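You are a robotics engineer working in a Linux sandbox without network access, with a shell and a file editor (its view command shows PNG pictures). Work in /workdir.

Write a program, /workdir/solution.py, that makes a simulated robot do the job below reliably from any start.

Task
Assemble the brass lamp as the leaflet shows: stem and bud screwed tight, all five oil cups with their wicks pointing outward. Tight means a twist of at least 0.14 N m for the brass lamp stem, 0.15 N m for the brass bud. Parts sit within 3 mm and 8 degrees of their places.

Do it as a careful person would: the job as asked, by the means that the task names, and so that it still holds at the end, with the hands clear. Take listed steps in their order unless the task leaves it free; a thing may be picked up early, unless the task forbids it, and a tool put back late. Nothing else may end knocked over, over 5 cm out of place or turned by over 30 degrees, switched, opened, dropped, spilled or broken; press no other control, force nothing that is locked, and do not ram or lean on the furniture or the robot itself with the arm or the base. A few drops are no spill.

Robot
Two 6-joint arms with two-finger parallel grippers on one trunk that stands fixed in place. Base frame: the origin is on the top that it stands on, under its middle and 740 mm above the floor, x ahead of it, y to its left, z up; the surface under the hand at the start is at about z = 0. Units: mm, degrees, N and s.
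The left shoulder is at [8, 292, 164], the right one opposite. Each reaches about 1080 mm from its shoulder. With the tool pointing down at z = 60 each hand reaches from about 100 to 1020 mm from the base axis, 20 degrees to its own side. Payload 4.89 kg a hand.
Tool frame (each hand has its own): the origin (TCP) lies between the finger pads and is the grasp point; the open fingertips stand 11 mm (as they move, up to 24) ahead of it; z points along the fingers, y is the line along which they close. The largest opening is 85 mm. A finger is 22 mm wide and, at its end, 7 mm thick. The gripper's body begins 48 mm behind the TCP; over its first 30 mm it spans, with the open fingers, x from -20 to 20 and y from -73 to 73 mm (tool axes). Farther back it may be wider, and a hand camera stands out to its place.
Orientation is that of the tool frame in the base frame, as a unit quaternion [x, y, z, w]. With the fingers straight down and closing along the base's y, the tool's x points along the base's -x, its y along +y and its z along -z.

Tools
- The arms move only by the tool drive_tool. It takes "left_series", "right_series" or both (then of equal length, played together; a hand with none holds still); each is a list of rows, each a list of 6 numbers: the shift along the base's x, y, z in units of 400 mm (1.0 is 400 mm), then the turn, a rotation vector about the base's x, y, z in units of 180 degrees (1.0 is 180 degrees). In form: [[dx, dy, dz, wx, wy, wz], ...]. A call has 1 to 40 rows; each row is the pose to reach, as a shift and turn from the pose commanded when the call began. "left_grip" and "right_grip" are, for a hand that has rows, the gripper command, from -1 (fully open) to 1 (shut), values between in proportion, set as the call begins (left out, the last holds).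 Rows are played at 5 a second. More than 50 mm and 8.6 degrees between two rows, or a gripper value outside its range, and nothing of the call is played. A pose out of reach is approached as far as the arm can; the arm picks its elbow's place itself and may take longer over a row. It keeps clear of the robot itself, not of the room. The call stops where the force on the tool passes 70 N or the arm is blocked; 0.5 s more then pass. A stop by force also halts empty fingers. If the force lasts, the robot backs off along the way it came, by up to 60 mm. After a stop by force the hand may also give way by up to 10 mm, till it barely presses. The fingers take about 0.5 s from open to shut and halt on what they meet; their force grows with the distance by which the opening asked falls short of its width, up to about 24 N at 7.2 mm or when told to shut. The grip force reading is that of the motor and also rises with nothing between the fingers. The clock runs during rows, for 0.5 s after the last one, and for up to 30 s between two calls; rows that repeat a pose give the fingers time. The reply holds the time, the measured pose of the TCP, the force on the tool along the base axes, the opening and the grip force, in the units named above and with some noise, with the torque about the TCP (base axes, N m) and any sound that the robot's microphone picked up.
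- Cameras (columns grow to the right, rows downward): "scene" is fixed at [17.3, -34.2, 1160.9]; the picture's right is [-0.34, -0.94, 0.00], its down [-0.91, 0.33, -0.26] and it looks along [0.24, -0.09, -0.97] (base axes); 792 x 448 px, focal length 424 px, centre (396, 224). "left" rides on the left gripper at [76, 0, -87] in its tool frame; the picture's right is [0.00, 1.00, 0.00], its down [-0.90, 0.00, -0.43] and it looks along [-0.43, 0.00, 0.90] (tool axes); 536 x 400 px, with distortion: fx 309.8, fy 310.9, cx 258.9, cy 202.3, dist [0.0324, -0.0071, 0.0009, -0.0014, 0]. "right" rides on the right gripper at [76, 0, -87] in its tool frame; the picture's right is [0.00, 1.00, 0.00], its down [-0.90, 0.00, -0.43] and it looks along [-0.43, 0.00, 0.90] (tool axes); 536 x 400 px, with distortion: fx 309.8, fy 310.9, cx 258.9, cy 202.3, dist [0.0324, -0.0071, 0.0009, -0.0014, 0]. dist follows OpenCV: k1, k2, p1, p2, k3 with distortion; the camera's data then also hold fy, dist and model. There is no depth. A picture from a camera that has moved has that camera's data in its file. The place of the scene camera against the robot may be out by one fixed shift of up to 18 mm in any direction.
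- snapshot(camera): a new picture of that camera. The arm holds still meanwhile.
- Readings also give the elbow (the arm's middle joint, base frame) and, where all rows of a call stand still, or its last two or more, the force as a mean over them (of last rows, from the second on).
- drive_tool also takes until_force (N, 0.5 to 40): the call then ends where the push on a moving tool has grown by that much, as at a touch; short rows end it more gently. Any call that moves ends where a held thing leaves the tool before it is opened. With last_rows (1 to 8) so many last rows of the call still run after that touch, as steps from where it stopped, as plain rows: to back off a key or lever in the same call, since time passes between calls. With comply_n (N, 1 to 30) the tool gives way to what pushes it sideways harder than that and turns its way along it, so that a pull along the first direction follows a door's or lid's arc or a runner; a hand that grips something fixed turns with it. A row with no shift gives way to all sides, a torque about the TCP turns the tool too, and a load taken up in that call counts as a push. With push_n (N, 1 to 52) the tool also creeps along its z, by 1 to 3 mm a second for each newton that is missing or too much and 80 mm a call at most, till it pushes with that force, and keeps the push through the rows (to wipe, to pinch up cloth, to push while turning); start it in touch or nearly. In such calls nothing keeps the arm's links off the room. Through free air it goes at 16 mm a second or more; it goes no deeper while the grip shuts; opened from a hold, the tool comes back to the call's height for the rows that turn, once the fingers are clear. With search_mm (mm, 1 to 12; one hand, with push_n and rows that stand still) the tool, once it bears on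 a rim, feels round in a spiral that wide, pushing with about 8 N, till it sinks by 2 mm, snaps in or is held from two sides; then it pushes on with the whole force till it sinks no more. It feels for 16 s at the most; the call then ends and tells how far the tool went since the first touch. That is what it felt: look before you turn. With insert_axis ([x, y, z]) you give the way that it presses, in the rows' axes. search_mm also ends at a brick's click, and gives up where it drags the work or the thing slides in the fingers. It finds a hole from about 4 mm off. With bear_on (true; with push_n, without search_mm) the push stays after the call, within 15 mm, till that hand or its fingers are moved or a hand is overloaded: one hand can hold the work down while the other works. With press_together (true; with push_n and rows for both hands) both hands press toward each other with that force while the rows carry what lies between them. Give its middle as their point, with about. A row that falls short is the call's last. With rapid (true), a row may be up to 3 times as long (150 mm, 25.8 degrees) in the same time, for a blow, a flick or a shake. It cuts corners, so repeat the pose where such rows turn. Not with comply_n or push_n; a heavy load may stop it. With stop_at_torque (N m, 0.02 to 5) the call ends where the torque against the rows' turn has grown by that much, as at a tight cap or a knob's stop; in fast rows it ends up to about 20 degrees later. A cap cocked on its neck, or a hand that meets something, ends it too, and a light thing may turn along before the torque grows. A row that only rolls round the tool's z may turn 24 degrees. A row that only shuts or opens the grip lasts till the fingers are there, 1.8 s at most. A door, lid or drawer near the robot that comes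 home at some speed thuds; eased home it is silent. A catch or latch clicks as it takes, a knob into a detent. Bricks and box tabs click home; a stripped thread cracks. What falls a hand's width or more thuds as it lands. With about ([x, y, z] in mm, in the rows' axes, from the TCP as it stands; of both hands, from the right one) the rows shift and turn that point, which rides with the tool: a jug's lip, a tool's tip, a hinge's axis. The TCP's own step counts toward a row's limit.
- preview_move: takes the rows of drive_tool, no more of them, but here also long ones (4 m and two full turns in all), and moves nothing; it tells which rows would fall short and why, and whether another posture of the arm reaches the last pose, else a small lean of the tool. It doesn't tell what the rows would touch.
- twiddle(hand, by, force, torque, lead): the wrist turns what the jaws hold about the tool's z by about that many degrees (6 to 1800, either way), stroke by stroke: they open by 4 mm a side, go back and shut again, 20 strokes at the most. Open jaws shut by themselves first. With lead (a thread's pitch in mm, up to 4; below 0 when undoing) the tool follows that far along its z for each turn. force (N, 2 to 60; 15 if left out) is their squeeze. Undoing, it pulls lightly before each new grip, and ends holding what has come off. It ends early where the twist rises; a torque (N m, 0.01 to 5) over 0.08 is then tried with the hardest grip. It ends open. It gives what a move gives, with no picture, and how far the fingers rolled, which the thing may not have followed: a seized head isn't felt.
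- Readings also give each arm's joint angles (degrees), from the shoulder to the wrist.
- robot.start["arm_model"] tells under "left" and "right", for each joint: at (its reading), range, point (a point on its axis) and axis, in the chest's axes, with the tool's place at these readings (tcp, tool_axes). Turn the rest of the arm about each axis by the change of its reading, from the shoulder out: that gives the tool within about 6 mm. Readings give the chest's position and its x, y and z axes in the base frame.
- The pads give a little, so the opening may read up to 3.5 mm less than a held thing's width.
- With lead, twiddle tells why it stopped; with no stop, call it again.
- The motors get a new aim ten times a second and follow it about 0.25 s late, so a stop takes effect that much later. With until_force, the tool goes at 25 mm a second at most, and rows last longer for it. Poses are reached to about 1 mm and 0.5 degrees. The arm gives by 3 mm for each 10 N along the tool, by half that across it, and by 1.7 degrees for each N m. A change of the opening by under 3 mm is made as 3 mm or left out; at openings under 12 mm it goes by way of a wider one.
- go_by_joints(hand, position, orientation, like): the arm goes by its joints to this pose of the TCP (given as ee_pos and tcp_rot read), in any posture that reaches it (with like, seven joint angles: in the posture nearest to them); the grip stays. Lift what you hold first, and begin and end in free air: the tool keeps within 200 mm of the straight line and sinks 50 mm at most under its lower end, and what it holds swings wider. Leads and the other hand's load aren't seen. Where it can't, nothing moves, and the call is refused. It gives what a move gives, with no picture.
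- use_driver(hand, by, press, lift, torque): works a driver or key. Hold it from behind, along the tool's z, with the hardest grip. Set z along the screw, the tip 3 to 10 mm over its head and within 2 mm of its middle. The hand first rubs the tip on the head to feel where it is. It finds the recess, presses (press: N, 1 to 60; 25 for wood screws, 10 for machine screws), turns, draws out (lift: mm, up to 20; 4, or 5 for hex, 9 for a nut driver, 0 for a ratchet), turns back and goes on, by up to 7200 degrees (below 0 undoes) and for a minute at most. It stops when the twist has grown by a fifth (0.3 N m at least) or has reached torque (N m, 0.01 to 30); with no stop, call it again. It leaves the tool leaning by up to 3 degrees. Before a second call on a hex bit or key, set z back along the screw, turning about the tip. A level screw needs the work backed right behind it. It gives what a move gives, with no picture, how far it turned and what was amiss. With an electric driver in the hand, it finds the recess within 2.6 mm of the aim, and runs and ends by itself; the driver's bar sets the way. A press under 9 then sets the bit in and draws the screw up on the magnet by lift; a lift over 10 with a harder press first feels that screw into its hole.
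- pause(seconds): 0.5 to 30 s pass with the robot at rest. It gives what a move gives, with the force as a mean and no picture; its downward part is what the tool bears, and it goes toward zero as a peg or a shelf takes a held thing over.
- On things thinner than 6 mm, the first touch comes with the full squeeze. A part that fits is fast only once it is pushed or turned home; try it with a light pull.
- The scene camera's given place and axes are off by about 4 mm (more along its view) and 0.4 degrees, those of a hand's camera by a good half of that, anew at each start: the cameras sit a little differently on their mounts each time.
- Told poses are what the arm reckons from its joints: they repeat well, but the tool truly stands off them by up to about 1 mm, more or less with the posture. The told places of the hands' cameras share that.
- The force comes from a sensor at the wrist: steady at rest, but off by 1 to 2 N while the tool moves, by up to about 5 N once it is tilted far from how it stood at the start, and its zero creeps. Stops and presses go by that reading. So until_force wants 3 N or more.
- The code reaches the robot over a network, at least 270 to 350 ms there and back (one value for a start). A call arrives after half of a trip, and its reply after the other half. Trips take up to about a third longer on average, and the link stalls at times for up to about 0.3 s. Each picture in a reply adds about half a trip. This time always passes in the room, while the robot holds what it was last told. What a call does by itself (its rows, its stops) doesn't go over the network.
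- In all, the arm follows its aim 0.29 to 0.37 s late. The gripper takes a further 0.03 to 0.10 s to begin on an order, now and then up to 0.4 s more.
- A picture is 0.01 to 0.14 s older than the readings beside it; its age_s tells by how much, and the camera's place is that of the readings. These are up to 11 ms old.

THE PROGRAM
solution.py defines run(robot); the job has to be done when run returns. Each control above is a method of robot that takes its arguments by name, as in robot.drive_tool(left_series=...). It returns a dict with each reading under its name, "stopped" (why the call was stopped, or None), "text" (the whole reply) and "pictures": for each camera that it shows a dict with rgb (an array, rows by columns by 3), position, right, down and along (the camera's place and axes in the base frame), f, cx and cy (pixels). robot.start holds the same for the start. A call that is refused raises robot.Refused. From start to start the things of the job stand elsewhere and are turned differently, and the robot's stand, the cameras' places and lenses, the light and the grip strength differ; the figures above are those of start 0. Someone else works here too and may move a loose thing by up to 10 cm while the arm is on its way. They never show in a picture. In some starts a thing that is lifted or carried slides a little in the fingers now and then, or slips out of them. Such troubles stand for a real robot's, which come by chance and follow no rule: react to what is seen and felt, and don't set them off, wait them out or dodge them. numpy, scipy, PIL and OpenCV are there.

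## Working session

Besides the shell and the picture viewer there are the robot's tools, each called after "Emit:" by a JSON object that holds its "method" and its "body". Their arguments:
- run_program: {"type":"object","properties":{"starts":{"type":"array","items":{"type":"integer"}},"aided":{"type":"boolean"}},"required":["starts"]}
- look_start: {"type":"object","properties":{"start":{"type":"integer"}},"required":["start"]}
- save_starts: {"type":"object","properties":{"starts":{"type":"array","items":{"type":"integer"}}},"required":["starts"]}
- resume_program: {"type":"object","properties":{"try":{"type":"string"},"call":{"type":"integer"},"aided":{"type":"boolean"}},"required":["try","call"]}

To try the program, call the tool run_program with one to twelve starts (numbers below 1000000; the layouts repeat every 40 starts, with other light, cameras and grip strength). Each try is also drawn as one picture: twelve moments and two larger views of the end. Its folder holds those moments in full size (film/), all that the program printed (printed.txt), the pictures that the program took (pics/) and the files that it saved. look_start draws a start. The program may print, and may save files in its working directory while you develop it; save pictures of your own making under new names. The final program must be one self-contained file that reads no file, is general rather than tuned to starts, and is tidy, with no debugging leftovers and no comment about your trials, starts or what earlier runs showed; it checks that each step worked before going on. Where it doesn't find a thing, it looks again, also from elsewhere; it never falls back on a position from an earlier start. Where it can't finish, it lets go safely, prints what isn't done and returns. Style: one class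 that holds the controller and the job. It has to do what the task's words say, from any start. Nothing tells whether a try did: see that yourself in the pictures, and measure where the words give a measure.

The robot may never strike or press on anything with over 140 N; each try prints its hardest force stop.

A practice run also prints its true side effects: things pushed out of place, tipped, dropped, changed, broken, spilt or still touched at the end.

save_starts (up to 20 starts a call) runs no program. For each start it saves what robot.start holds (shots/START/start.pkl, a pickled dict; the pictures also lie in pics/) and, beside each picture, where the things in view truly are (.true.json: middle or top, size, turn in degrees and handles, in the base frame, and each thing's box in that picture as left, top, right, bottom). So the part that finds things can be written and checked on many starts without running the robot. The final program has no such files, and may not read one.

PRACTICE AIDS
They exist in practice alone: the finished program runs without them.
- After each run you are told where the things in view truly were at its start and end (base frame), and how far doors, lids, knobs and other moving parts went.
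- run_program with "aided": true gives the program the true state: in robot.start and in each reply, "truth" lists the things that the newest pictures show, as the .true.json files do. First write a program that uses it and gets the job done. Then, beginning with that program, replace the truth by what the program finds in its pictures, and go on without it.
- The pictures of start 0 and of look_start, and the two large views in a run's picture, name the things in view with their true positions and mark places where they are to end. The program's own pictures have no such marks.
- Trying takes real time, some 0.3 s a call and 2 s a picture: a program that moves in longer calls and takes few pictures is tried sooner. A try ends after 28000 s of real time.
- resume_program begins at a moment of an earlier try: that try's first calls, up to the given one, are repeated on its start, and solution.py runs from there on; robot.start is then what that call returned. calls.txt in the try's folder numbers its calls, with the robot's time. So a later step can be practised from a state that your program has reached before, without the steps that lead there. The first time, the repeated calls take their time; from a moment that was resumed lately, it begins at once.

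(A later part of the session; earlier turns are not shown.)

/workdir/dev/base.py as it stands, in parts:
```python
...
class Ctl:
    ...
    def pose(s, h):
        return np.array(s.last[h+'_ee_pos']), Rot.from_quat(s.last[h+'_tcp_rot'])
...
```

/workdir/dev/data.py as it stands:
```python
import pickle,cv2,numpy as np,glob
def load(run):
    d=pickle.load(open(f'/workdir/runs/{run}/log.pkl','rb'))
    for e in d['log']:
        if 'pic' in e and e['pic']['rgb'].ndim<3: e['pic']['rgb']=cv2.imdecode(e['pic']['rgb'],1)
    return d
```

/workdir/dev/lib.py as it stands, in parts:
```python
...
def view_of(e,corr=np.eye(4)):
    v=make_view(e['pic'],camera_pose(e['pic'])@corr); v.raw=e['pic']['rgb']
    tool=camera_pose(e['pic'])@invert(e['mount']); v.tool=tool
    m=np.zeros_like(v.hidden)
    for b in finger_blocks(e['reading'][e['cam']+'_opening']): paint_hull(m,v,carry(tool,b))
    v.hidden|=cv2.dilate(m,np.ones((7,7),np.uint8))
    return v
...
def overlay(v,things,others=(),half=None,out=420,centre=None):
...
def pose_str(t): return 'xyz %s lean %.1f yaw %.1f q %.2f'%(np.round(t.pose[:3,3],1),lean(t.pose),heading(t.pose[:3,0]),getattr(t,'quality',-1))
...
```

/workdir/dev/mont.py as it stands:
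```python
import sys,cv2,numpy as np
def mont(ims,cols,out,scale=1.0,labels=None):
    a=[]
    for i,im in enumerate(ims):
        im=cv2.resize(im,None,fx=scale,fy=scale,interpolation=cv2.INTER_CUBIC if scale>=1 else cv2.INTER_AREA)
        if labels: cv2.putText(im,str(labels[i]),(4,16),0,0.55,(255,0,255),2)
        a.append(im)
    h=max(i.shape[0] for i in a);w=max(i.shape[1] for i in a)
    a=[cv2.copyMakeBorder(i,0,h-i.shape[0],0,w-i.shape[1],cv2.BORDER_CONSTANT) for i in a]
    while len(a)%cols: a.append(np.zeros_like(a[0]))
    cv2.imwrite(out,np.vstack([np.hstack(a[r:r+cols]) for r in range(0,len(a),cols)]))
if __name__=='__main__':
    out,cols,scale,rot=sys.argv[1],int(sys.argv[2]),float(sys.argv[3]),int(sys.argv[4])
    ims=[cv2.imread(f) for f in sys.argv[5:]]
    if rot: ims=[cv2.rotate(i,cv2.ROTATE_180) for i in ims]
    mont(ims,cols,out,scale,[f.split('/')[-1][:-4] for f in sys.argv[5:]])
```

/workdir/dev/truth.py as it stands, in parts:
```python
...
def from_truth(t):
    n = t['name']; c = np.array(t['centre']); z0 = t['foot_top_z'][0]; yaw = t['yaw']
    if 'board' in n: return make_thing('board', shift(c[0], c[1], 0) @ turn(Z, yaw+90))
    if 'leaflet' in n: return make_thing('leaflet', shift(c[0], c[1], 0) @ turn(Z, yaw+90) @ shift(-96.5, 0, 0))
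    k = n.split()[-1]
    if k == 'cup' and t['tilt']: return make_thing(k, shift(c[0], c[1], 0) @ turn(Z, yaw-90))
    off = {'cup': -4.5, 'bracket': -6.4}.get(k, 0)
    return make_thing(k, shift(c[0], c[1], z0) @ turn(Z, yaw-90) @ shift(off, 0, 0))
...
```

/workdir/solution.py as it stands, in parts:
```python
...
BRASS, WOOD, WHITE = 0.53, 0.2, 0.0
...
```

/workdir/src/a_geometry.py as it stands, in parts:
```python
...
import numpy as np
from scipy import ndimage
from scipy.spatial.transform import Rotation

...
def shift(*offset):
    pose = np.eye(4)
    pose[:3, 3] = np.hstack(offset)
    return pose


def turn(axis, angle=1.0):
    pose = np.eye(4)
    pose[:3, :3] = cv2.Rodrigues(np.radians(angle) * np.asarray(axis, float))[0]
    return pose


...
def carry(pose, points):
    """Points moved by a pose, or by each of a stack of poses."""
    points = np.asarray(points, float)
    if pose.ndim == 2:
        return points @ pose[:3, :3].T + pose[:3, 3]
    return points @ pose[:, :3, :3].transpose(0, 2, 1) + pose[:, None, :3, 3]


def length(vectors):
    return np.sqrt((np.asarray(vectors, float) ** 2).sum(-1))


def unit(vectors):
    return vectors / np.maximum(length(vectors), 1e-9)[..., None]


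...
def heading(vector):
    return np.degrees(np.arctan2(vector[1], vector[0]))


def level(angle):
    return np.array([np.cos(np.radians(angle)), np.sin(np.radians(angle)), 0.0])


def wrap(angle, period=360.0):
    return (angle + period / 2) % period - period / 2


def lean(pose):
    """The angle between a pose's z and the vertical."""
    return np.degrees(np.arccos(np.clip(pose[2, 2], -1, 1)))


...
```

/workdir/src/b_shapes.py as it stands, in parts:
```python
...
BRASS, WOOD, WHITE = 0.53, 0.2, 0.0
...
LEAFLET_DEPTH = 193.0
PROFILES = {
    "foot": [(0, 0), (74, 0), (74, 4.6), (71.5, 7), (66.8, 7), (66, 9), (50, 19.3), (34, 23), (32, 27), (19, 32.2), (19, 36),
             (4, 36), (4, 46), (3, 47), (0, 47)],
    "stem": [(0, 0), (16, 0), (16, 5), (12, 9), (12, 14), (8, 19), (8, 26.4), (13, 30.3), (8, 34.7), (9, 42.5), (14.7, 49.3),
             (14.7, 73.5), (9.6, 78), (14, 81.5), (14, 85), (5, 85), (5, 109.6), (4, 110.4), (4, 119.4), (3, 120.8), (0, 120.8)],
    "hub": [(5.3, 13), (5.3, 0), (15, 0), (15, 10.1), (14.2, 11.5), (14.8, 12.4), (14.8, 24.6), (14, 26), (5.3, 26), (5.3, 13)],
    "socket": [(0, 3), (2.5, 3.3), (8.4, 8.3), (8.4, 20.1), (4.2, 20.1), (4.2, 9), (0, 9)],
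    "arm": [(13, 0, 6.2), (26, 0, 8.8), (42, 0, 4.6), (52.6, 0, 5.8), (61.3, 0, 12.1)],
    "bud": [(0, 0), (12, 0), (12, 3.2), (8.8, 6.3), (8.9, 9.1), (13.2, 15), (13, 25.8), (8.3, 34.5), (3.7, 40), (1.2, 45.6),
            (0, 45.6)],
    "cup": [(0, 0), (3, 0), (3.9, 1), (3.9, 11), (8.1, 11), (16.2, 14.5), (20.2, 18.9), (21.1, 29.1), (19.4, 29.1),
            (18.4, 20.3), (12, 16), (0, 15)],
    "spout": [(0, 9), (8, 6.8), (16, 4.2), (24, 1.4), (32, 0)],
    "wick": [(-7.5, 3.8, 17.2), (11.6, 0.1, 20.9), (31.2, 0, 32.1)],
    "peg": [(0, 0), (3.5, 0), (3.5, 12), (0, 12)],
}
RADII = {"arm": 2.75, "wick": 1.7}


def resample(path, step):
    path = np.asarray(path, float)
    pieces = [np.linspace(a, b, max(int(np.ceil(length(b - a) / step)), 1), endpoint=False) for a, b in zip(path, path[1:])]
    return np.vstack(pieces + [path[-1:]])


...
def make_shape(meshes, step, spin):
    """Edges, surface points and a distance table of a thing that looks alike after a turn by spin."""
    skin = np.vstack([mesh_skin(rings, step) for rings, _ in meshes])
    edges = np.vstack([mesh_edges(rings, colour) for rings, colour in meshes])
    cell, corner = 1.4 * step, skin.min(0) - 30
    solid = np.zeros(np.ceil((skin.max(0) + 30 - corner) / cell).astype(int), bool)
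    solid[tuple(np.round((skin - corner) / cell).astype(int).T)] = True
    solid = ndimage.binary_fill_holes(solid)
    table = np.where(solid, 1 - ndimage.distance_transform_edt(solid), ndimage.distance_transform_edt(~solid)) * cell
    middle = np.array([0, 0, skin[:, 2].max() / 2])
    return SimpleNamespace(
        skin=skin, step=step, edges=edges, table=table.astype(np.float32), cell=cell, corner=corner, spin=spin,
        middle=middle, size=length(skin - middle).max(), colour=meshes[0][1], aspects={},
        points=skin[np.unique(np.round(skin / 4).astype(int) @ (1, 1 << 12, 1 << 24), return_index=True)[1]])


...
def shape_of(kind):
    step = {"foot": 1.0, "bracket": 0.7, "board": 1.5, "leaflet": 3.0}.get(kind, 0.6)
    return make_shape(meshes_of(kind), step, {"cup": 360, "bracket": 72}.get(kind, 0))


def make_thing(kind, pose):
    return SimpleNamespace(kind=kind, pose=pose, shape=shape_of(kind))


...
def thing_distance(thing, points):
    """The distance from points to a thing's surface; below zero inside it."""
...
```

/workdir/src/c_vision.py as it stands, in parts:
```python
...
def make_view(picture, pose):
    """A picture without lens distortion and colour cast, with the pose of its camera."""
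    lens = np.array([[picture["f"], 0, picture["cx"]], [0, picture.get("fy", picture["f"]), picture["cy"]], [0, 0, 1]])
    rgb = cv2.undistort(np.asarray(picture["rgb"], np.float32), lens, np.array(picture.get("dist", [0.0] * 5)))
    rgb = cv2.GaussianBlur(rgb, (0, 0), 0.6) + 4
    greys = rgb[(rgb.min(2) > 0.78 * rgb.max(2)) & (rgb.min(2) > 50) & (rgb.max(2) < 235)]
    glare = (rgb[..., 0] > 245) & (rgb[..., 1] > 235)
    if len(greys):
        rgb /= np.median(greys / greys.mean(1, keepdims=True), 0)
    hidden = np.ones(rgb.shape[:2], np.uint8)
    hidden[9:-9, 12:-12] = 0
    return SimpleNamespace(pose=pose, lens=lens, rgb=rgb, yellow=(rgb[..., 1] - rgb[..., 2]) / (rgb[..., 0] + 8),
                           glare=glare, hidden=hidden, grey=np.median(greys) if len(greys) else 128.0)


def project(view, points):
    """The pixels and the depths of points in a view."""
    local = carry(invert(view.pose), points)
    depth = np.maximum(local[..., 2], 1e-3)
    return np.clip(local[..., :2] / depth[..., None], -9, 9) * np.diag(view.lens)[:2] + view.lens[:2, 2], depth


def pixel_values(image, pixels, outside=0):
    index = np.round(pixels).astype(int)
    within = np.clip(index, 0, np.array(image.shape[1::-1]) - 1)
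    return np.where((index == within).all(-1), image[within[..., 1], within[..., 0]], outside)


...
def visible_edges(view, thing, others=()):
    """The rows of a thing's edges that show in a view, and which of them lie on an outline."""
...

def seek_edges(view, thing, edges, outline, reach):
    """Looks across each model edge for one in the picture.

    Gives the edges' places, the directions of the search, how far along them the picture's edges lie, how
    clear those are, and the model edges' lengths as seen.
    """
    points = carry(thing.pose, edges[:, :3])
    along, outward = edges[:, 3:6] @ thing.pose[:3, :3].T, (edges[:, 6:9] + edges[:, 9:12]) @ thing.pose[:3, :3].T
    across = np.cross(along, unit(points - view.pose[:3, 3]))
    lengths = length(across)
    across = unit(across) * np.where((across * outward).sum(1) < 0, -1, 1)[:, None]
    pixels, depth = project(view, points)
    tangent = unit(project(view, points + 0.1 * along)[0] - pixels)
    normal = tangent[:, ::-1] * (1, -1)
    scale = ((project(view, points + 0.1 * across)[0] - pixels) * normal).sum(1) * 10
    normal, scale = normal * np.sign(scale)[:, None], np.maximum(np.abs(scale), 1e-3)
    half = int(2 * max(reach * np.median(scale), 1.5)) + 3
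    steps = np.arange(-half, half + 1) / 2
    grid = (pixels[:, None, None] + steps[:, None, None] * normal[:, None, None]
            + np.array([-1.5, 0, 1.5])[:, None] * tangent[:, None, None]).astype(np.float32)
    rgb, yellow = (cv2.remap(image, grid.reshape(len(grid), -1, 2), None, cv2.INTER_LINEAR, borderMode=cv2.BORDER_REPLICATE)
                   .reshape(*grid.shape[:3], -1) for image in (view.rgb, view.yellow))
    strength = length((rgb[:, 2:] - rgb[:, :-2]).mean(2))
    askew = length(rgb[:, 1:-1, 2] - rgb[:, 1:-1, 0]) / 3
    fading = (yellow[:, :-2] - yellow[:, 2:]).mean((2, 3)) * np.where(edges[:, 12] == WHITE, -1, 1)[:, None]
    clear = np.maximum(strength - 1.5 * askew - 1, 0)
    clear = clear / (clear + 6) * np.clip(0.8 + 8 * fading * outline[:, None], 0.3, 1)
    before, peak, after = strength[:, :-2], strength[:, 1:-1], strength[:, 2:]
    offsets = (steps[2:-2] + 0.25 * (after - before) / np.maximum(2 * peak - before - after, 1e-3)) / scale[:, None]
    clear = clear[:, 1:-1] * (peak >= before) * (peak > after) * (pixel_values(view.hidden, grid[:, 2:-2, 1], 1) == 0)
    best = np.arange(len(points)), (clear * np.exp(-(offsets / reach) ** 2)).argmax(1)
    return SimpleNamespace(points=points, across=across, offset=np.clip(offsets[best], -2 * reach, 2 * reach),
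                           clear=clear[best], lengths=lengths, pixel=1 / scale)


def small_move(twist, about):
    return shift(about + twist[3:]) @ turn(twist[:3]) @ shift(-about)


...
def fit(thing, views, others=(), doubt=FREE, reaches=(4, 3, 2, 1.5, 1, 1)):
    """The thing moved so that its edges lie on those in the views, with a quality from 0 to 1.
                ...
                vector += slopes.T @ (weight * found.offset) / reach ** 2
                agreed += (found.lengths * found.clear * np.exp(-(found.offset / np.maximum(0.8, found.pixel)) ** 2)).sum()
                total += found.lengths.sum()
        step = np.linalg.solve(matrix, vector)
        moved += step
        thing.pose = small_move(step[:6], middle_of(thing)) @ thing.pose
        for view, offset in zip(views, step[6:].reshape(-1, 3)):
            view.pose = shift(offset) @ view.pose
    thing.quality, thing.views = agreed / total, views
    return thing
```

```bash
cd /workdir && python3 - <<'E'
s=open('src/b_shapes.py').read()
a=s.index('PROFILES = {'); b=s.index('def resample')
s=s[:a]+'''PROFILES = {
    "foot": [(0, 0), (74, 0), (74, 4.4), (73, 6.4), (71, 7.6), (66, 8), (64.5, 10.3), (61, 13), (50, 19.4), (34, 22.5), (32, 27),
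             (19, 32.5), (19, 36), (4, 36), (4, 46), (3, 47), (0, 47)],
    "stem": [(0, 0), (16, 0), (16, 5), (12, 9.2), (12, 14), (8, 19), (8, 26.3), (13, 30.2), (8, 34.5), (9, 42.5), (14.7, 49.5),
             (14.7, 73.5), (9.4, 77.8), (14, 81.4), (14, 85), (4.9, 85), (4.9, 109.8), (4, 110.4), (4, 119.2), (3, 120.8),
             (0, 120.8)],
    "hub": [(5.3, 13), (5.3, 0), (15, 0), (15, 10), (14.8, 24.3), (14.1, 26), (5.3, 26), (5.3, 13)],
    "socket": [(0, 3), (2.8, 3.4), (8.4, 8.3), (8.4, 20), (4.2, 20), (4.2, 9), (0, 9)],
    "arm": [(13, 0, 6.1), (26, 0, 8.7), (42, 0, 4.5), (53, 0, 5.9), (61.3, 0, 12)],
    "bud": [(0, 0), (12, 0), (12, 3.1), (8.8, 6.3), (8.9, 9.1), (13.2, 15), (13.1, 25.6), (8.4, 34.4), (3.8, 40), (1.2, 45.6),
            (0, 45.6)],
    "cup": [(0, 0), (3, 0), (3.9, 1), (3.9, 11.2), (8, 11.2), (16.2, 14.5), (20, 18.7), (21.1, 29.2), (19.4, 29.2),
            (18.4, 20.3), (12, 16), (0, 15)],
    "spout": [(0, 9), (8, 6.8), (16, 4.3), (24, 1.4), (32, 0)],
    "wick": [(-7.9, 3.8, 17.9), (11.2, -0.1, 20.2), (31.1, 0, 32.4)],
    "peg": [(0, 0), (3.5, 0), (3.5, 12), (0, 12)],
}
RADII = {"arm": 2.75, "wick": 1.65}


'''+s[b:]
s=s.replace(", aspects={},",",")
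open('src/b_shapes.py','w').write(s)
s=open('src/c_vision.py').read()
s=s.replace('''    clear = np.maximum(strength - 1.5 * askew - 1, 0)
    clear = clear / (clear + 6) * np.clip(0.8 + 8 * fading * outline[:, None], 0.3, 1)
''','''    clear = clearness(strength - 1.5 * askew - ndimage.minimum_filter1d(strength, 11), fading * outline[:, None])
''').replace("half = int(2 * max(reach * np.median(scale), 1.5)) + 3","half = int(2 * max(reach * np.median(scale), 1.5)) + 5")
s=s.replace('''def seek_edges(''','''def clearness(contrast, fading):
    """How much an edge counts: most where the yellow fades across it as it should."""
    contrast = np.maximum(contrast - 0.5, 0)
    return contrast / (contrast + 4) * np.clip(0.55 + 8 * fading, 0.15, 1)


def seek_edges(''')
s=s.replace('''    thing.quality, thing.views = agreed / total, views
    return thing
''','''    thing.quality, thing.views = agreed / total, views
    return thing


# ---------------------------------------------------------------- recognising parts

def all_directions(count):
    height, angle = np.linspace(1, -1, count), np.arange(count) * np.pi * (3 - 5 ** 0.5)
    return np.stack([np.sqrt(1 - height ** 2) * np.cos(angle), np.sqrt(1 - height ** 2) * np.sin(angle), height], 1)


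def tipped_to(direction):
    """The shortest turn that takes z into a direction."""
    return turn(unit(np.cross(Z, direction) + 1e-6 * X), np.degrees(np.arccos(np.clip(direction[2], -1, 1))))


SIGHTS = all_directions(300)


@functools.cache
def attitudes(kind):
    """The ways a part may lie, each with its middle at the origin, and how far below that it reaches."""
    shape = shape_of(kind)
    count, spins = {"foot": (1, 1), "cup": (200, 24), "bracket": (400, 9)}.get(kind, (600, 1))
    poses = np.array([tipped_to(direction) @ turn(Z, shape.spin * k / spins) @ shift(-shape.middle)
                      for direction in all_directions(count) for k in range(spins)])
    return poses, -(poses[:, 2, :3] @ shape.points.T).min(1) - poses[:, 2, 3]


@functools.cache
def aspect(kind, sight):
    """Edges, spread evenly, that show when a part is seen from one of the SIGHTS; the last column marks outlines."""
    thing = make_thing(kind, np.eye(4))
    view = SimpleNamespace(pose=shift(thing.shape.middle + 220 * SIGHTS[sight]) @ tipped_to(-SIGHTS[sight]),
                           lens=np.array([[300.0, 0, 150], [0, 300, 150], [0, 0, 1]]), hidden=np.zeros((300, 300)))
    edges, outline = visible_edges(view, thing)
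    along = np.cumsum(length(np.cross(edges[:, 3:6], SIGHTS[sight])))
    return np.column_stack([edges, outline])[np.searchsorted(along, (np.arange(90) + 0.5) / 90 * along[-1])]


def edge_maps(view):
    """How clear the edges of a view are: as outlines that face 16 ways, and as creases that face 8 ways."""
    if not hasattr(view, "maps"):
        slopes = [np.stack([cv2.Sobel(image, cv2.CV_32F, *order, scale=1 / 8) for order in ((1, 0), (0, 1))], -1)
                  for image in (view.rgb, view.yellow)]
        normals = np.array([level(22.5 * k)[:2] for k in range(8)], np.float32)
        strength = [length(slopes[0] @ normal).astype(np.float32) for normal in normals]
        contrast = [strength[k] - strength[k - 4] - cv2.erode(strength[k], np.ones((5, 5), np.uint8)) for k in range(8)]
        view.maps = [np.where(view.hidden, 0.3, clearness(contrast[k], side * (slopes[1] @ normals[k]))).astype(np.float32)
                     for side in (-1, 1, 0) for k in range(8)]
    return view.maps


def match(view, kind, poses, places, cell):
    """How well a part's edges agree with a view, for each of its poses moved to each of the places for its middle."""
    shape = shape_of(kind)
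    middles = carry(poses, [shape.middle])
    sights = np.einsum("hji,hj->hi", poses[:, :3, :3], view.pose[:3, 3] - middles[:, 0])
    edges = np.array([aspect(kind, sight) for sight in (sights @ SIGHTS.T).argmax(1)])
    points, along, outward = edges[..., :3], edges[..., 3:6], edges[..., 6:9] + edges[..., 9:12]
    pixels, ahead, beside = (project(view, carry(poses, points + 0.1 * offset))[0] for offset in (0, along, outward))
    normal = (ahead - pixels)[..., ::-1] * (1, -1)
    normal *= np.where((((beside - pixels) * normal).sum(-1) > 0) == (edges[..., 12] != WHITE), 1, -1)[..., None]
    facing = np.round(np.arctan2(normal[..., 1], normal[..., 0]) * 8 / np.pi).astype(int) % 16
    facing = np.where(edges[..., 13] > 0, facing, 16 + facing % 8)
    centre, depth = project(view, places.mean(0))
    pitch = cell * view.lens[0, 0] / depth
    offsets = np.round((pixels - project(view, middles)[0]) / pitch).astype(int)
    spots, spot_of = np.unique(np.round((project(view, places)[0] - centre) / pitch).astype(int), axis=0, return_inverse=True)
    half = np.abs(offsets).max() + np.abs(spots).max()
    side = 2 * half + 1
    to_picture = np.column_stack([pitch * np.eye(2), centre - half * pitch])
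    widths = [np.ones((int(share * pitch / 2) * 2 + 1,) * 2, np.uint8) for share in (1.1, 2.2)]
    lattice = np.array([cv2.warpAffine(sum(cv2.dilate(image, width) for width in widths) / 2, to_picture, (side, side),
                                       flags=cv2.INTER_NEAREST | cv2.WARP_INVERSE_MAP, borderValue=0.3)
                        for image in edge_maps(view)]).ravel()
    used, column = np.unique(facing * side ** 2 + (offsets + half) @ (1, side), return_inverse=True)
    rows = np.arange(len(poses) + 1) * edges.shape[1]
    picks = sparse.csr_matrix((np.full(column.size, 1 / edges.shape[1], np.float32), column.ravel(), rows))
    return (picks @ lattice[used[:, None] + spots @ (1, side)])[:, spot_of.ravel()]


def colour_agreement(thing, others=()):
    """The share of a fitted part's outline that is filled with brass or its glare."""
    good, total = 0, 1e-6
    for view in thing.views:
        pixels = project(view, carry(thing.pose, thing.shape.points))[0]
        pixels = pixels[pixel_values(view.hidden, pixels, 1) == 0]
        good += pixel_values(cv2.dilate(((view.yellow > 0.33) | view.glare).astype(np.uint8), np.ones((5, 5))), pixels).sum()
        total += len(pixels)
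    return good / total


def recognise(kind, views, others, spot, span, floors, tries=10):
    """The best fit of a part with its middle within a span of a spot and its lowest point between two heights."""
    shape = shape_of(kind)
    cell = max(shape.size / 16, 2.0)
    poses, drops = attitudes(kind)
    poses = shift(spot[:2], np.mean(floors)) @ poses
    poses[:, 2, 3] += drops
    sideways = np.arange(-span, span + 0.1, cell)
    heights = np.arange(floors[0] + drops.min(), floors[1] + drops.max() + cell, 1.5 * cell)
    places = np.array(list(itertools.product(sideways + spot[0], sideways + spot[1], heights)))
    for other in others:
        places = places[thing_distance(other, places) > 3]
    if not len(places):
        return None
    scores = sum(match(view, kind, poses, places, cell) for view in views)
    lowest = places[:, 2] - drops[:, None]
    scores[(lowest < floors[0] - cell) | (lowest > floors[1] + cell)] = 0
    poses[:, :3, 3] += places[scores.argmax(1)] - carry(poses, [shape.middle])[:, 0]
    poses = poses[np.argsort(-scores.max(1))]
    marks = carry(poses, [shape.middle + 25 * offset for offset in (Z, -Z, X * (shape.spin == 360))])
    fits = []
    while len(fits) < tries and len(poses):
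        fits.append(fit(make_thing(kind, poses[0]), views, others, reaches=np.array([1.6, 1.3, 1, 0.8, 0.6, 0.5]) * cell))
        apart = length(marks - marks[0]).max(1) > 9
        poses, marks = poses[apart], marks[apart]
    fits.sort(key=lambda thing: -thing.quality * colour_agreement(thing))
    fits = [fit(thing, views, others, reaches=(3, 2, 1.5, 1, 1, 1)) for thing in fits[:3]]
    for thing in fits:
        thing.quality *= colour_agreement(thing)
    return max(fits, key=lambda thing: thing.quality)
''')
open('src/c_vision.py','w').write(s)
s=open('src/a_geometry.py').read()
s=s.replace("from scipy import ndimage\n","from scipy import ndimage, sparse\n")
open('src/a_geometry.py','w').write(s)
E
cat > /tmp/t3.py <<'E'
exec(open('/workdir/dev/lib.py').read())
C=pickle.load(open('/workdir/dev/cams.pkl','rb'))
rng=np.random.default_rng(1)
ims=[]
for run in sys.argv[1:]:
    L=load(run)['log']; i=0
    while i<len(L)-1:
        e=L[i]
        if e['tag'] in('cup','stem','bud','bracket') and L[i+1]['tag']==e['tag']:
            V=[view_of(x,C[(run[4:],x['cam'])]) for x in L[i:i+2]]
            T=min((t for t in e['truth'] if t['name'].endswith(e['tag'])),key=lambda t:length(project(V[0],t['centre'])[0]-(259,158)))
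            th=from_truth(T)
            if length(project(V[1],T['centre'])[0]-(259,158))>60: i+=1; continue
            out=''
            for kind in ('cup','bud','stem','bracket'):
                t0=time.time(); f=recognise(kind,V,[],np.array(T['centre'])+rng.uniform(-10,10,3),20,(-2,25))
                if kind==e['tag']:
                    out+=' *%s d%s lean %.1f(%d) dyaw %.1f q %.2f %.1fs*'%(kind,np.round(f.pose[:3,3]-th.pose[:3,3],1),lean(f.pose),T['tilt'],wrap(heading(f.pose[:3,0])-heading(th.pose[:3,0]),f.shape.spin or 1e-3),f.quality,time.time()-t0)
                    if T['tilt']: ims+=[overlay(v,[f],out=300) for v in f.views]
                else: out+=' %s %.2f'%(kind,f.quality)
            print(run,i,out,flush=True); i+=2
        else: i+=1
mont(ims,6,'/workdir/pics/m1.png')
E
time python3 /tmp/t3.py 012_start2 012_start8 012_start17
```

```text
012_start2 10  cup 0.17 bud 0.36 stem 0.09 *bracket d[ 0.3 -0.2 -0.2] lean 0.1(0) dyaw 0.4 q 0.34 6.2s*
012_start2 12  cup 0.15 bud 0.28 *stem d[ 1.4 -0.6 -0.1] lean 0.2(0) dyaw -0.0 q 0.38 2.1s* bracket 0.03
012_start2 14  cup 0.09 *bud d[ 0.8 -0.7 -0.3] lean 0.7(0) dyaw 0.0 q 0.41 0.5s* stem 0.04 bracket 0.01
012_start2 24  *cup d[ 1.6  7.1 50.4] lean 165.3(0) dyaw 0.4 q 0.38 2.3s* bud 0.19 stem 0.10 bracket 0.02
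012_start2 26  *cup d[ 9.4 10.1  1.6] lean 47.3(47) dyaw 9.6 q 0.48 2.8s* bud 0.21 stem 0.07 bracket 0.02
012_start2 28  *cup d[-0.6  0.1 -0.1] lean 0.1(0) dyaw 0.0 q 0.54 2.1s* bud 0.24 stem 0.16 bracket 0.02
012_start2 30  *cup d[ 0.2 -0.2 -0.3] lean 0.2(0) dyaw -0.3 q 0.57 2.2s* bud 0.25 stem 0.11 bracket 0.03
012_start2 32  *cup d[-0.4  0.5 -0.1] lean 0.0(0) dyaw -0.2 q 0.57 4.4s* bud 0.25 stem 0.09 bracket 0.04
012_start8 10  cup 0.18 bud 0.36 stem 0.10 *bracket d[ 0.2 -0.5  0.1] lean 0.1(0) dyaw 0.4 q 0.32 3.4s*
012_start8 12  cup 0.13 bud 0.18 *stem d[ 0.5 -0.5  0. ] lean 0.3(0) dyaw 0.0 q 0.32 1.2s* bracket 0.03
012_start8 14  cup 0.09 *bud d[ 1.   0.2 -1.3] lean 0.9(0) dyaw 0.0 q 0.34 0.6s* stem 0.05 bracket 0.01
012_start8 24  *cup d[11.6  5.2  2.2] lean 47.0(47) dyaw -21.1 q 0.50 2.4s* bud 0.27 stem 0.09 bracket 0.02
012_start8 27  *cup d[-1.1  0.7 -0.1] lean 0.3(0) dyaw 0.1 q 0.52 2.3s* bud 0.25 stem 0.12 bracket 0.02
012_start8 29  *cup d[10.7  0.1 47.5] lean 152.7(0) dyaw 37.1 q 0.33 2.8s* bud 0.22 stem 0.09 bracket 0.02
012_start8 31  *cup d[10.2  6.3 47.1] lean 154.4(0) dyaw 1.9 q 0.37 2.4s* bud 0.25 stem 0.09 bracket 0.02
012_start17 10  cup 0.20 bud 0.41 stem 0.11 *bracket d[-1.   1.4  0.3] lean 0.1(0) dyaw 0.2 q 0.37 2.7s*
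012_start17 12  cup 0.14 bud 0.29 *stem d[0.3 1.5 0.8] lean 0.1(0) dyaw 0.0 q 0.40 1.6s* bracket 0.03
012_start17 14  cup 0.10 *bud d[-0.5  0.9  0. ] lean 0.4(0) dyaw 0.0 q 0.42 0.5s* stem 0.05 bracket 0.01
012_start17 24  *cup d[13.8 -0.1  1.9] lean 47.2(47) dyaw 8.8 q 0.47 3.4s* bud 0.22 stem 0.08 bracket 0.02
012_start17 27  *cup d[-0.2 -0.7 -0.2] lean 0.2(0) dyaw -0.4 q 0.54 2.2s* bud 0.26 stem 0.14 bracket 0.02
012_start17 29  *cup d[  3.9 -14.    1.9] lean 47.6(47) dyaw 19.3 q 0.45 2.3s* bud 0.29 stem 0.11 bracket 0.04
012_start17 31  *cup d[ 1.4  7.1 51. ] lean 164.3(0) dyaw 1.0 q 0.45 2.2s* bud 0.27 stem 0.12 bracket 0.03
real	3m8.880s
user	4m13.409s
sys	0m10.165s
```

View /workdir/pics/m1.png

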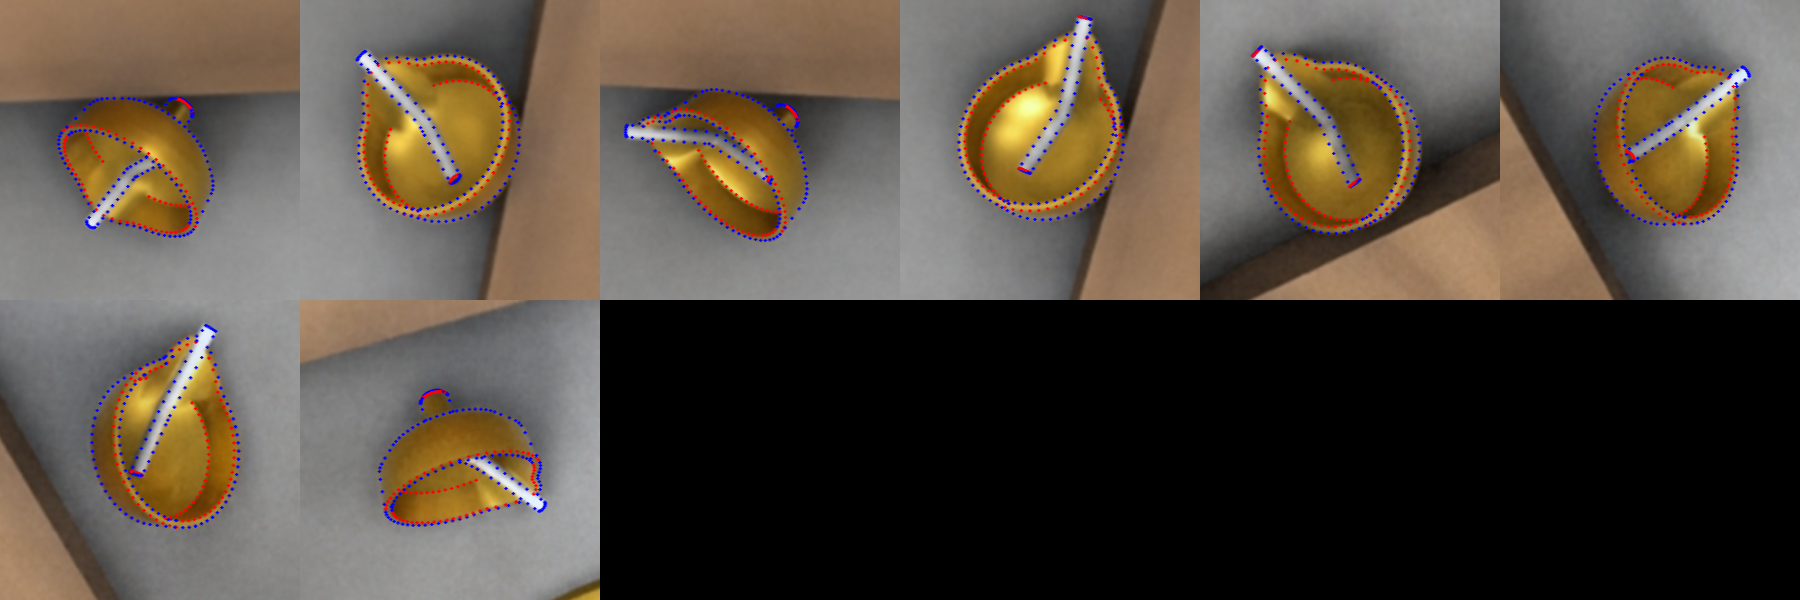

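```bash
cd /workdir && python3 - <<'E'
s=open('src/c_vision.py').read()
s=s.replace('''    thing.quality, thing.views = agreed / total, views
    return thing
''','''    thing.views, thing.extent = views, total / len(views)
    thing.quality = agreed / total * (brass_share(thing) if thing.shape.colour == BRASS else 1)
    thing.evidence = (thing.quality - 0.16) * thing.extent
    return thing
''')
a=s.index('def colour_agreement'); b=s.index('def recognise')
s=s[:a]+s[b:]
s=s.replace('''def small_move(''','''def brass_share(thing):
    """How much of a fitted part's outline is filled with brass or its glare."""
    good, total = 0, 1e-6
    for view in thing.views:
        pixels = project(view, carry(thing.pose, thing.shape.points))[0]
        pixels = pixels[pixel_values(view.hidden, pixels, 1) == 0]
        good, total = good + pixel_values(view.brassy, pixels).sum(), total + len(pixels)
    return good / total


def small_move(''')
s=s.replace('''    return SimpleNamespace(pose=pose, lens=lens, rgb=rgb, yellow=(rgb[..., 1] - rgb[..., 2]) / (rgb[..., 0] + 8),
                           glare=glare, hidden=hidden, grey=np.median(greys) if len(greys) else 128.0)
''','''    yellow = (rgb[..., 1] - rgb[..., 2]) / (rgb[..., 0] + 8)
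    brassy = cv2.dilate(((yellow > 0.33) | glare).astype(np.uint8), np.ones((5, 5), np.uint8))
    return SimpleNamespace(pose=pose, lens=lens, rgb=rgb, yellow=yellow, brassy=brassy, hidden=hidden, maps=[])
''')
s=s.replace('''    if not hasattr(view, "maps"):''','''    if not view.maps:''').replace("        view.maps = [np.where","        view.maps += [np.where")
s=s.replace('''    """Edges, spread evenly, that show when a part is seen from one of the SIGHTS; the last column marks outlines."""''',
'''    """Edges, spread evenly, that show from one of the SIGHTS, with a mark for outlines and the length they stand for."""''')
s=s.replace('''    return np.column_stack([edges, outline])[np.searchsorted(along, (np.arange(90) + 0.5) / 90 * along[-1])]''',
'''    rows = np.column_stack([edges, outline, np.full(len(edges), along[-1] / 90)])
    return rows[np.searchsorted(along, (np.arange(90) + 0.5) / 90 * along[-1])]''')
s=s.replace('''    picks = sparse.csr_matrix((np.full(column.size, 1 / edges.shape[1], np.float32), column.ravel(), rows))
    return (picks @ lattice[used[:, None] + spots @ (1, side)])[:, spot_of.ravel()]''','''    picks = sparse.csr_matrix((edges[..., 14].astype(np.float32).ravel(), column.ravel(), rows))
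    return (picks @ (lattice - BASE)[used[:, None] + spots @ (1, side)])[:, spot_of.ravel()]''')
s=s.replace("SIGHTS = all_directions(300)","SIGHTS = all_directions(300)\nBASE = 0.3")
s=s.replace("(lowest > floors[1] + cell)] = 0","(lowest > floors[1] + cell)] = -1e6")
s=s.replace('''    fits.sort(key=lambda thing: -thing.quality * colour_agreement(thing))
    fits = [fit(thing, views, others, reaches=(3, 2, 1.5, 1, 1, 1)) for thing in fits[:3]]
    for thing in fits:
        thing.quality *= colour_agreement(thing)
    return max(fits, key=lambda thing: thing.quality)
''','''    DBG[:] = [f.evidence for f in fits]
    fits.sort(key=lambda thing: -thing.evidence)
    return max((fit(thing, views, others, reaches=(3, 2, 1.5, 1, 1, 1)) for thing in fits[:3]), key=lambda thing: thing.evidence)
DBG = []
''')
open('src/c_vision.py','w').write(s)
s=open('/tmp/t3.py').read()
s=s.replace("q %.2f %.1fs*'","q %.2f e %.0f %s %.1fs*'").replace("f.quality,time.time()-t0)","f.quality,f.evidence,np.round(DBG).astype(int).tolist(),time.time()-t0)").replace("out+=' %s %.2f'%(kind,f.quality)","out+=' %s %.0f'%(kind[:3],f.evidence)")
open('/tmp/t3.py','w').write(s)
E
cat > /tmp/t4.py <<'E'
exec(open('/workdir/dev/lib.py').read())
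C=pickle.load(open('/workdir/dev/cams.pkl','rb'))
L=load('013_start9')['log']
V=[view_of(L[i],C[('start9','right')]) for i in (45,52)]
T=[from_truth(t) for t in L[52]['truth']+L[51]['truth'] if 'brass' in t['name'] and not t['tilt'] and 'leaf' not in t['name'] and t['centre']!=[312,55,145]]
T=list({(t.kind,tuple(np.round(t.pose[:3,3]/10))):t for t in T}.values())
ims=[]
for views in (V,V[:1],V[1:]):
  for spot in ((322,-77),(293,40),(250,-14)):
    t0=time.time(); f=recognise('cup',views,T,np.array(spot+(20,)),30,(-2,30)); print(spot,pose_str(f),'%.0f'%f.evidence,np.round(DBG),'%.1f'%(time.time()-t0))
    if spot[0]==322: ims+=[overlay(v,[f],T,half=70,out=450) for v in f.views]
mont(ims,4,'/workdir/pics/m2.png')
E
(python3 /tmp/t3.py 012_start2 012_start8 012_start17 > /tmp/o1 &  python3 /tmp/t4.py; wait; cut -c5- /tmp/o1)
```

```text
(322, -77) xyz [307.8 -54.2  34.4] lean 61.5 yaw 112.6 q 0.25 20 [ 15.  10. -22.  -3. -14.  -2.   2. -27.  -4.  -4.] 26.0
(293, 40) xyz [287.9  17.4  18.9] lean 37.7 yaw -79.9 q 0.23 18 [  7.   1.  17.  -9. -12. -17.   9.  18. -25. -23.] 14.6
(250, -14) xyz [211.9 -37.2  39. ] lean 49.5 yaw -120.4 q 0.75 15 [-10.   8.   6.   7.   7.  14.  -7.   6.  -5.  -7.] 11.3
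(322, -77) xyz [306.6 -60.7  45.8] lean 66.0 yaw 111.8 q 0.27 22 [ 13.   5.   4. -21. -13. -29.   6. -14. -10.  12.] 7.6
(293, 40) xyz [287.9  17.1  19.2] lean 37.9 yaw -78.4 q 0.23 19 [-16.  16. -11.  -9.  12. -22.  -6. -17.  12. -26.] 7.4
(250, -14) xyz [211.  -33.4  21.3] lean 50.2 yaw -121.7 q 0.74 10 [ -8.   6.  -8. -11.   5.  12.  -5.  -7.   6.   6.] 8.4
(322, -77) xyz [306.5 -60.7  46.1] lean 66.0 yaw 112.1 q 0.27 21 [-21.   7.   6.  -7.  -6.  -4.  17.  -9. -23.  -8.] 10.4
(293, 40) xyz [285.4  10.9  36. ] lean 41.6 yaw 10.7 q 0.23 20 [ -3.  18.  -5. -11.  -2.  20.   6.  -8.  -9.  -8.] 11.7
(250, -14) xyz [238.5 -49.3   2.8] lean 55.6 yaw -89.3 q 0.71 23 [ 9. 10.  3. 12. 13. 15. 23.  4. -5.  8.] 8.1
start2 10  cup -15 bud 34 ste -24 *bracket d[ 0.3 -0.2 -0.2] lean 0.1(0) dyaw 0.4 q 0.34 e 218 [25, -82, 7, -81, -75, -93, -95, -77, -114, -107] 16.7s*
start2 12  cup -2 bud 18 *stem d[ 1.4 -0.6 -0.1] lean 0.2(0) dyaw -0.0 q 0.38 e 113 [110, -39, -53, -33, -5, -46, -68, -34, -43, -18] 3.7s* bra -103
start2 14  cup -11 *bud d[ 0.8 -0.6 -0.4] lean 0.5(0) dyaw -0.0 q 0.41 e 43 [42, 6, 5, 14, 17, 35, 0, 6, 12, -5] 1.1s* ste -43 bra -120
start2 24  *cup d[-0.1  0.5 -0.4] lean 0.3(0) dyaw 0.1 q 0.50 e 158 [83, 158, 129, 25, 44, 23, 13, 12, 42, 17] 7.5s* bud 3 ste -19 bra -54
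start2 26  *cup d[ 9.4 10.1  1.6] lean 47.3(47) dyaw 9.6 q 0.48 e 130 [107, 121, 47, 1, 25, 7, 29, 53, 73, 46] 5.3s* bud 14 ste -35 bra -92
start2 28  *cup d[-0.6  0.1 -0.1] lean 0.1(0) dyaw 0.0 q 0.54 e 177 [176, 135, 177, 60, 25, 29, 64, 66, 38, 88] 3.8s* bud 14 ste -2 bra -91
start2 30  *cup d[ 0.2 -0.2 -0.3] lean 0.2(0) dyaw -0.3 q 0.57 e 189 [155, 130, 151, 125, 189, 50, 145, 55, 70, 33] 3.5s* bud 17 ste -29 bra -71
start2 32  *cup d[-0.4  0.5 -0.1] lean 0.0(0) dyaw -0.2 q 0.57 e 193 [184, 192, 60, 77, 117, 73, 112, 194, 91, 15] 2.3s* bud 16 ste -31 bra -72
start8 10  cup -8 bud 33 ste -38 *bracket d[ 0.2 -0.5  0.1] lean 0.1(0) dyaw 0.4 q 0.32 e 198 [186, 25, -114, 3, -108, -100, -98, -53, -102, -68] 4.3s*
start8 12  cup -6 bud 5 *stem d[ 0.5 -0.6 -0. ] lean 0.2(0) dyaw 0.0 q 0.32 e 84 [60, -13, -30, -10, -18, -25, -53, -28, -28, -62] 2.6s* bra -110
start8 14  cup -12 *bud d[ 1.   0.2 -1.3] lean 0.9(0) dyaw 0.0 q 0.34 e 29 [28, 11, 0, 6, 12, -10, 1, -4, 4, 0] 0.6s* ste -35 bra -129
start8 24  *cup d[11.6  5.2  2.2] lean 47.0(47) dyaw -21.1 q 0.50 e 147 [145, 145, 95, 41, 146, 85, 14, 36, 19, 35] 4.1s* bud 20 ste -27 bra -93
start8 27  *cup d[-1.1  0.7 -0.1] lean 0.3(0) dyaw 0.1 q 0.52 e 167 [101, 167, 127, 97, 63, 58, 56, 33, 60, 67] 3.0s* bud 13 ste -2 bra -99
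start8 29  *cup d[-0.9 -0.1 -0.1] lean 0.5(0) dyaw 0.3 q 0.47 e 145 [73, 104, 65, 107, 67, 108, 61, 75, 37, 84] 2.3s* bud 11 ste -29 bra -83
start8 31  *cup d[-0.7  0.4 -0.2] lean 0.4(0) dyaw -0.4 q 0.52 e 166 [107, 92, 161, 121, 69, 95, 36, 11, 31, 16] 3.2s* bud 13 ste -30 bra -83
start17 10  cup -18 bud 37 ste -40 *bracket d[-1.   1.4  0.3] lean 0.1(0) dyaw 0.2 q 0.37 e 263 [227, -43, -94, -15, -72, -90, -42, -37, -77, -64] 3.1s*
start17 12  cup -7 bud 20 *stem d[0.3 1.5 0.8] lean 0.1(0) dyaw 0.0 q 0.40 e 124 [119, 24, -46, 0, -12, -5, -24, -16, -47, -59] 1.6s* bra -102
start17 14  cup -11 *bud d[-0.5  0.9  0. ] lean 0.4(0) dyaw 0.0 q 0.41 e 45 [45, 20, 11, 9, 11, 16, 18, 5, 4, -4] 0.7s* ste -37 bra -124
start17 24  *cup d[13.8 -0.1  1.9] lean 47.1(47) dyaw 8.8 q 0.47 e 138 [137, 123, 38, 28, 21, 14, 56, 22, 13, 14] 2.7s* bud 15 ste -28 bra -99
start17 27  *cup d[-0.2 -0.7 -0.2] lean 0.2(0) dyaw -0.4 q 0.54 e 174 [90, 173, 105, 173, 139, 49, 28, 66, 53, 75] 3.5s* bud 15 ste -11 bra -95
start17 29  *cup d[  3.9 -14.1   1.9] lean 47.6(47) dyaw 19.3 q 0.45 e 118 [110, 115, 17, 7, 116, -5, -13, -6, 68, -6] 4.2s* bud 16 ste -31 bra -82
start17 31  *cup d[-0.1 -0.1 -0.1] lean 0.2(0) dyaw -0.2 q 0.57 e 192 [191, 95, 192, 88, 106, 87, 101, 93, 63, 31] 2.4s* bud 18 ste -23 bra -72
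```

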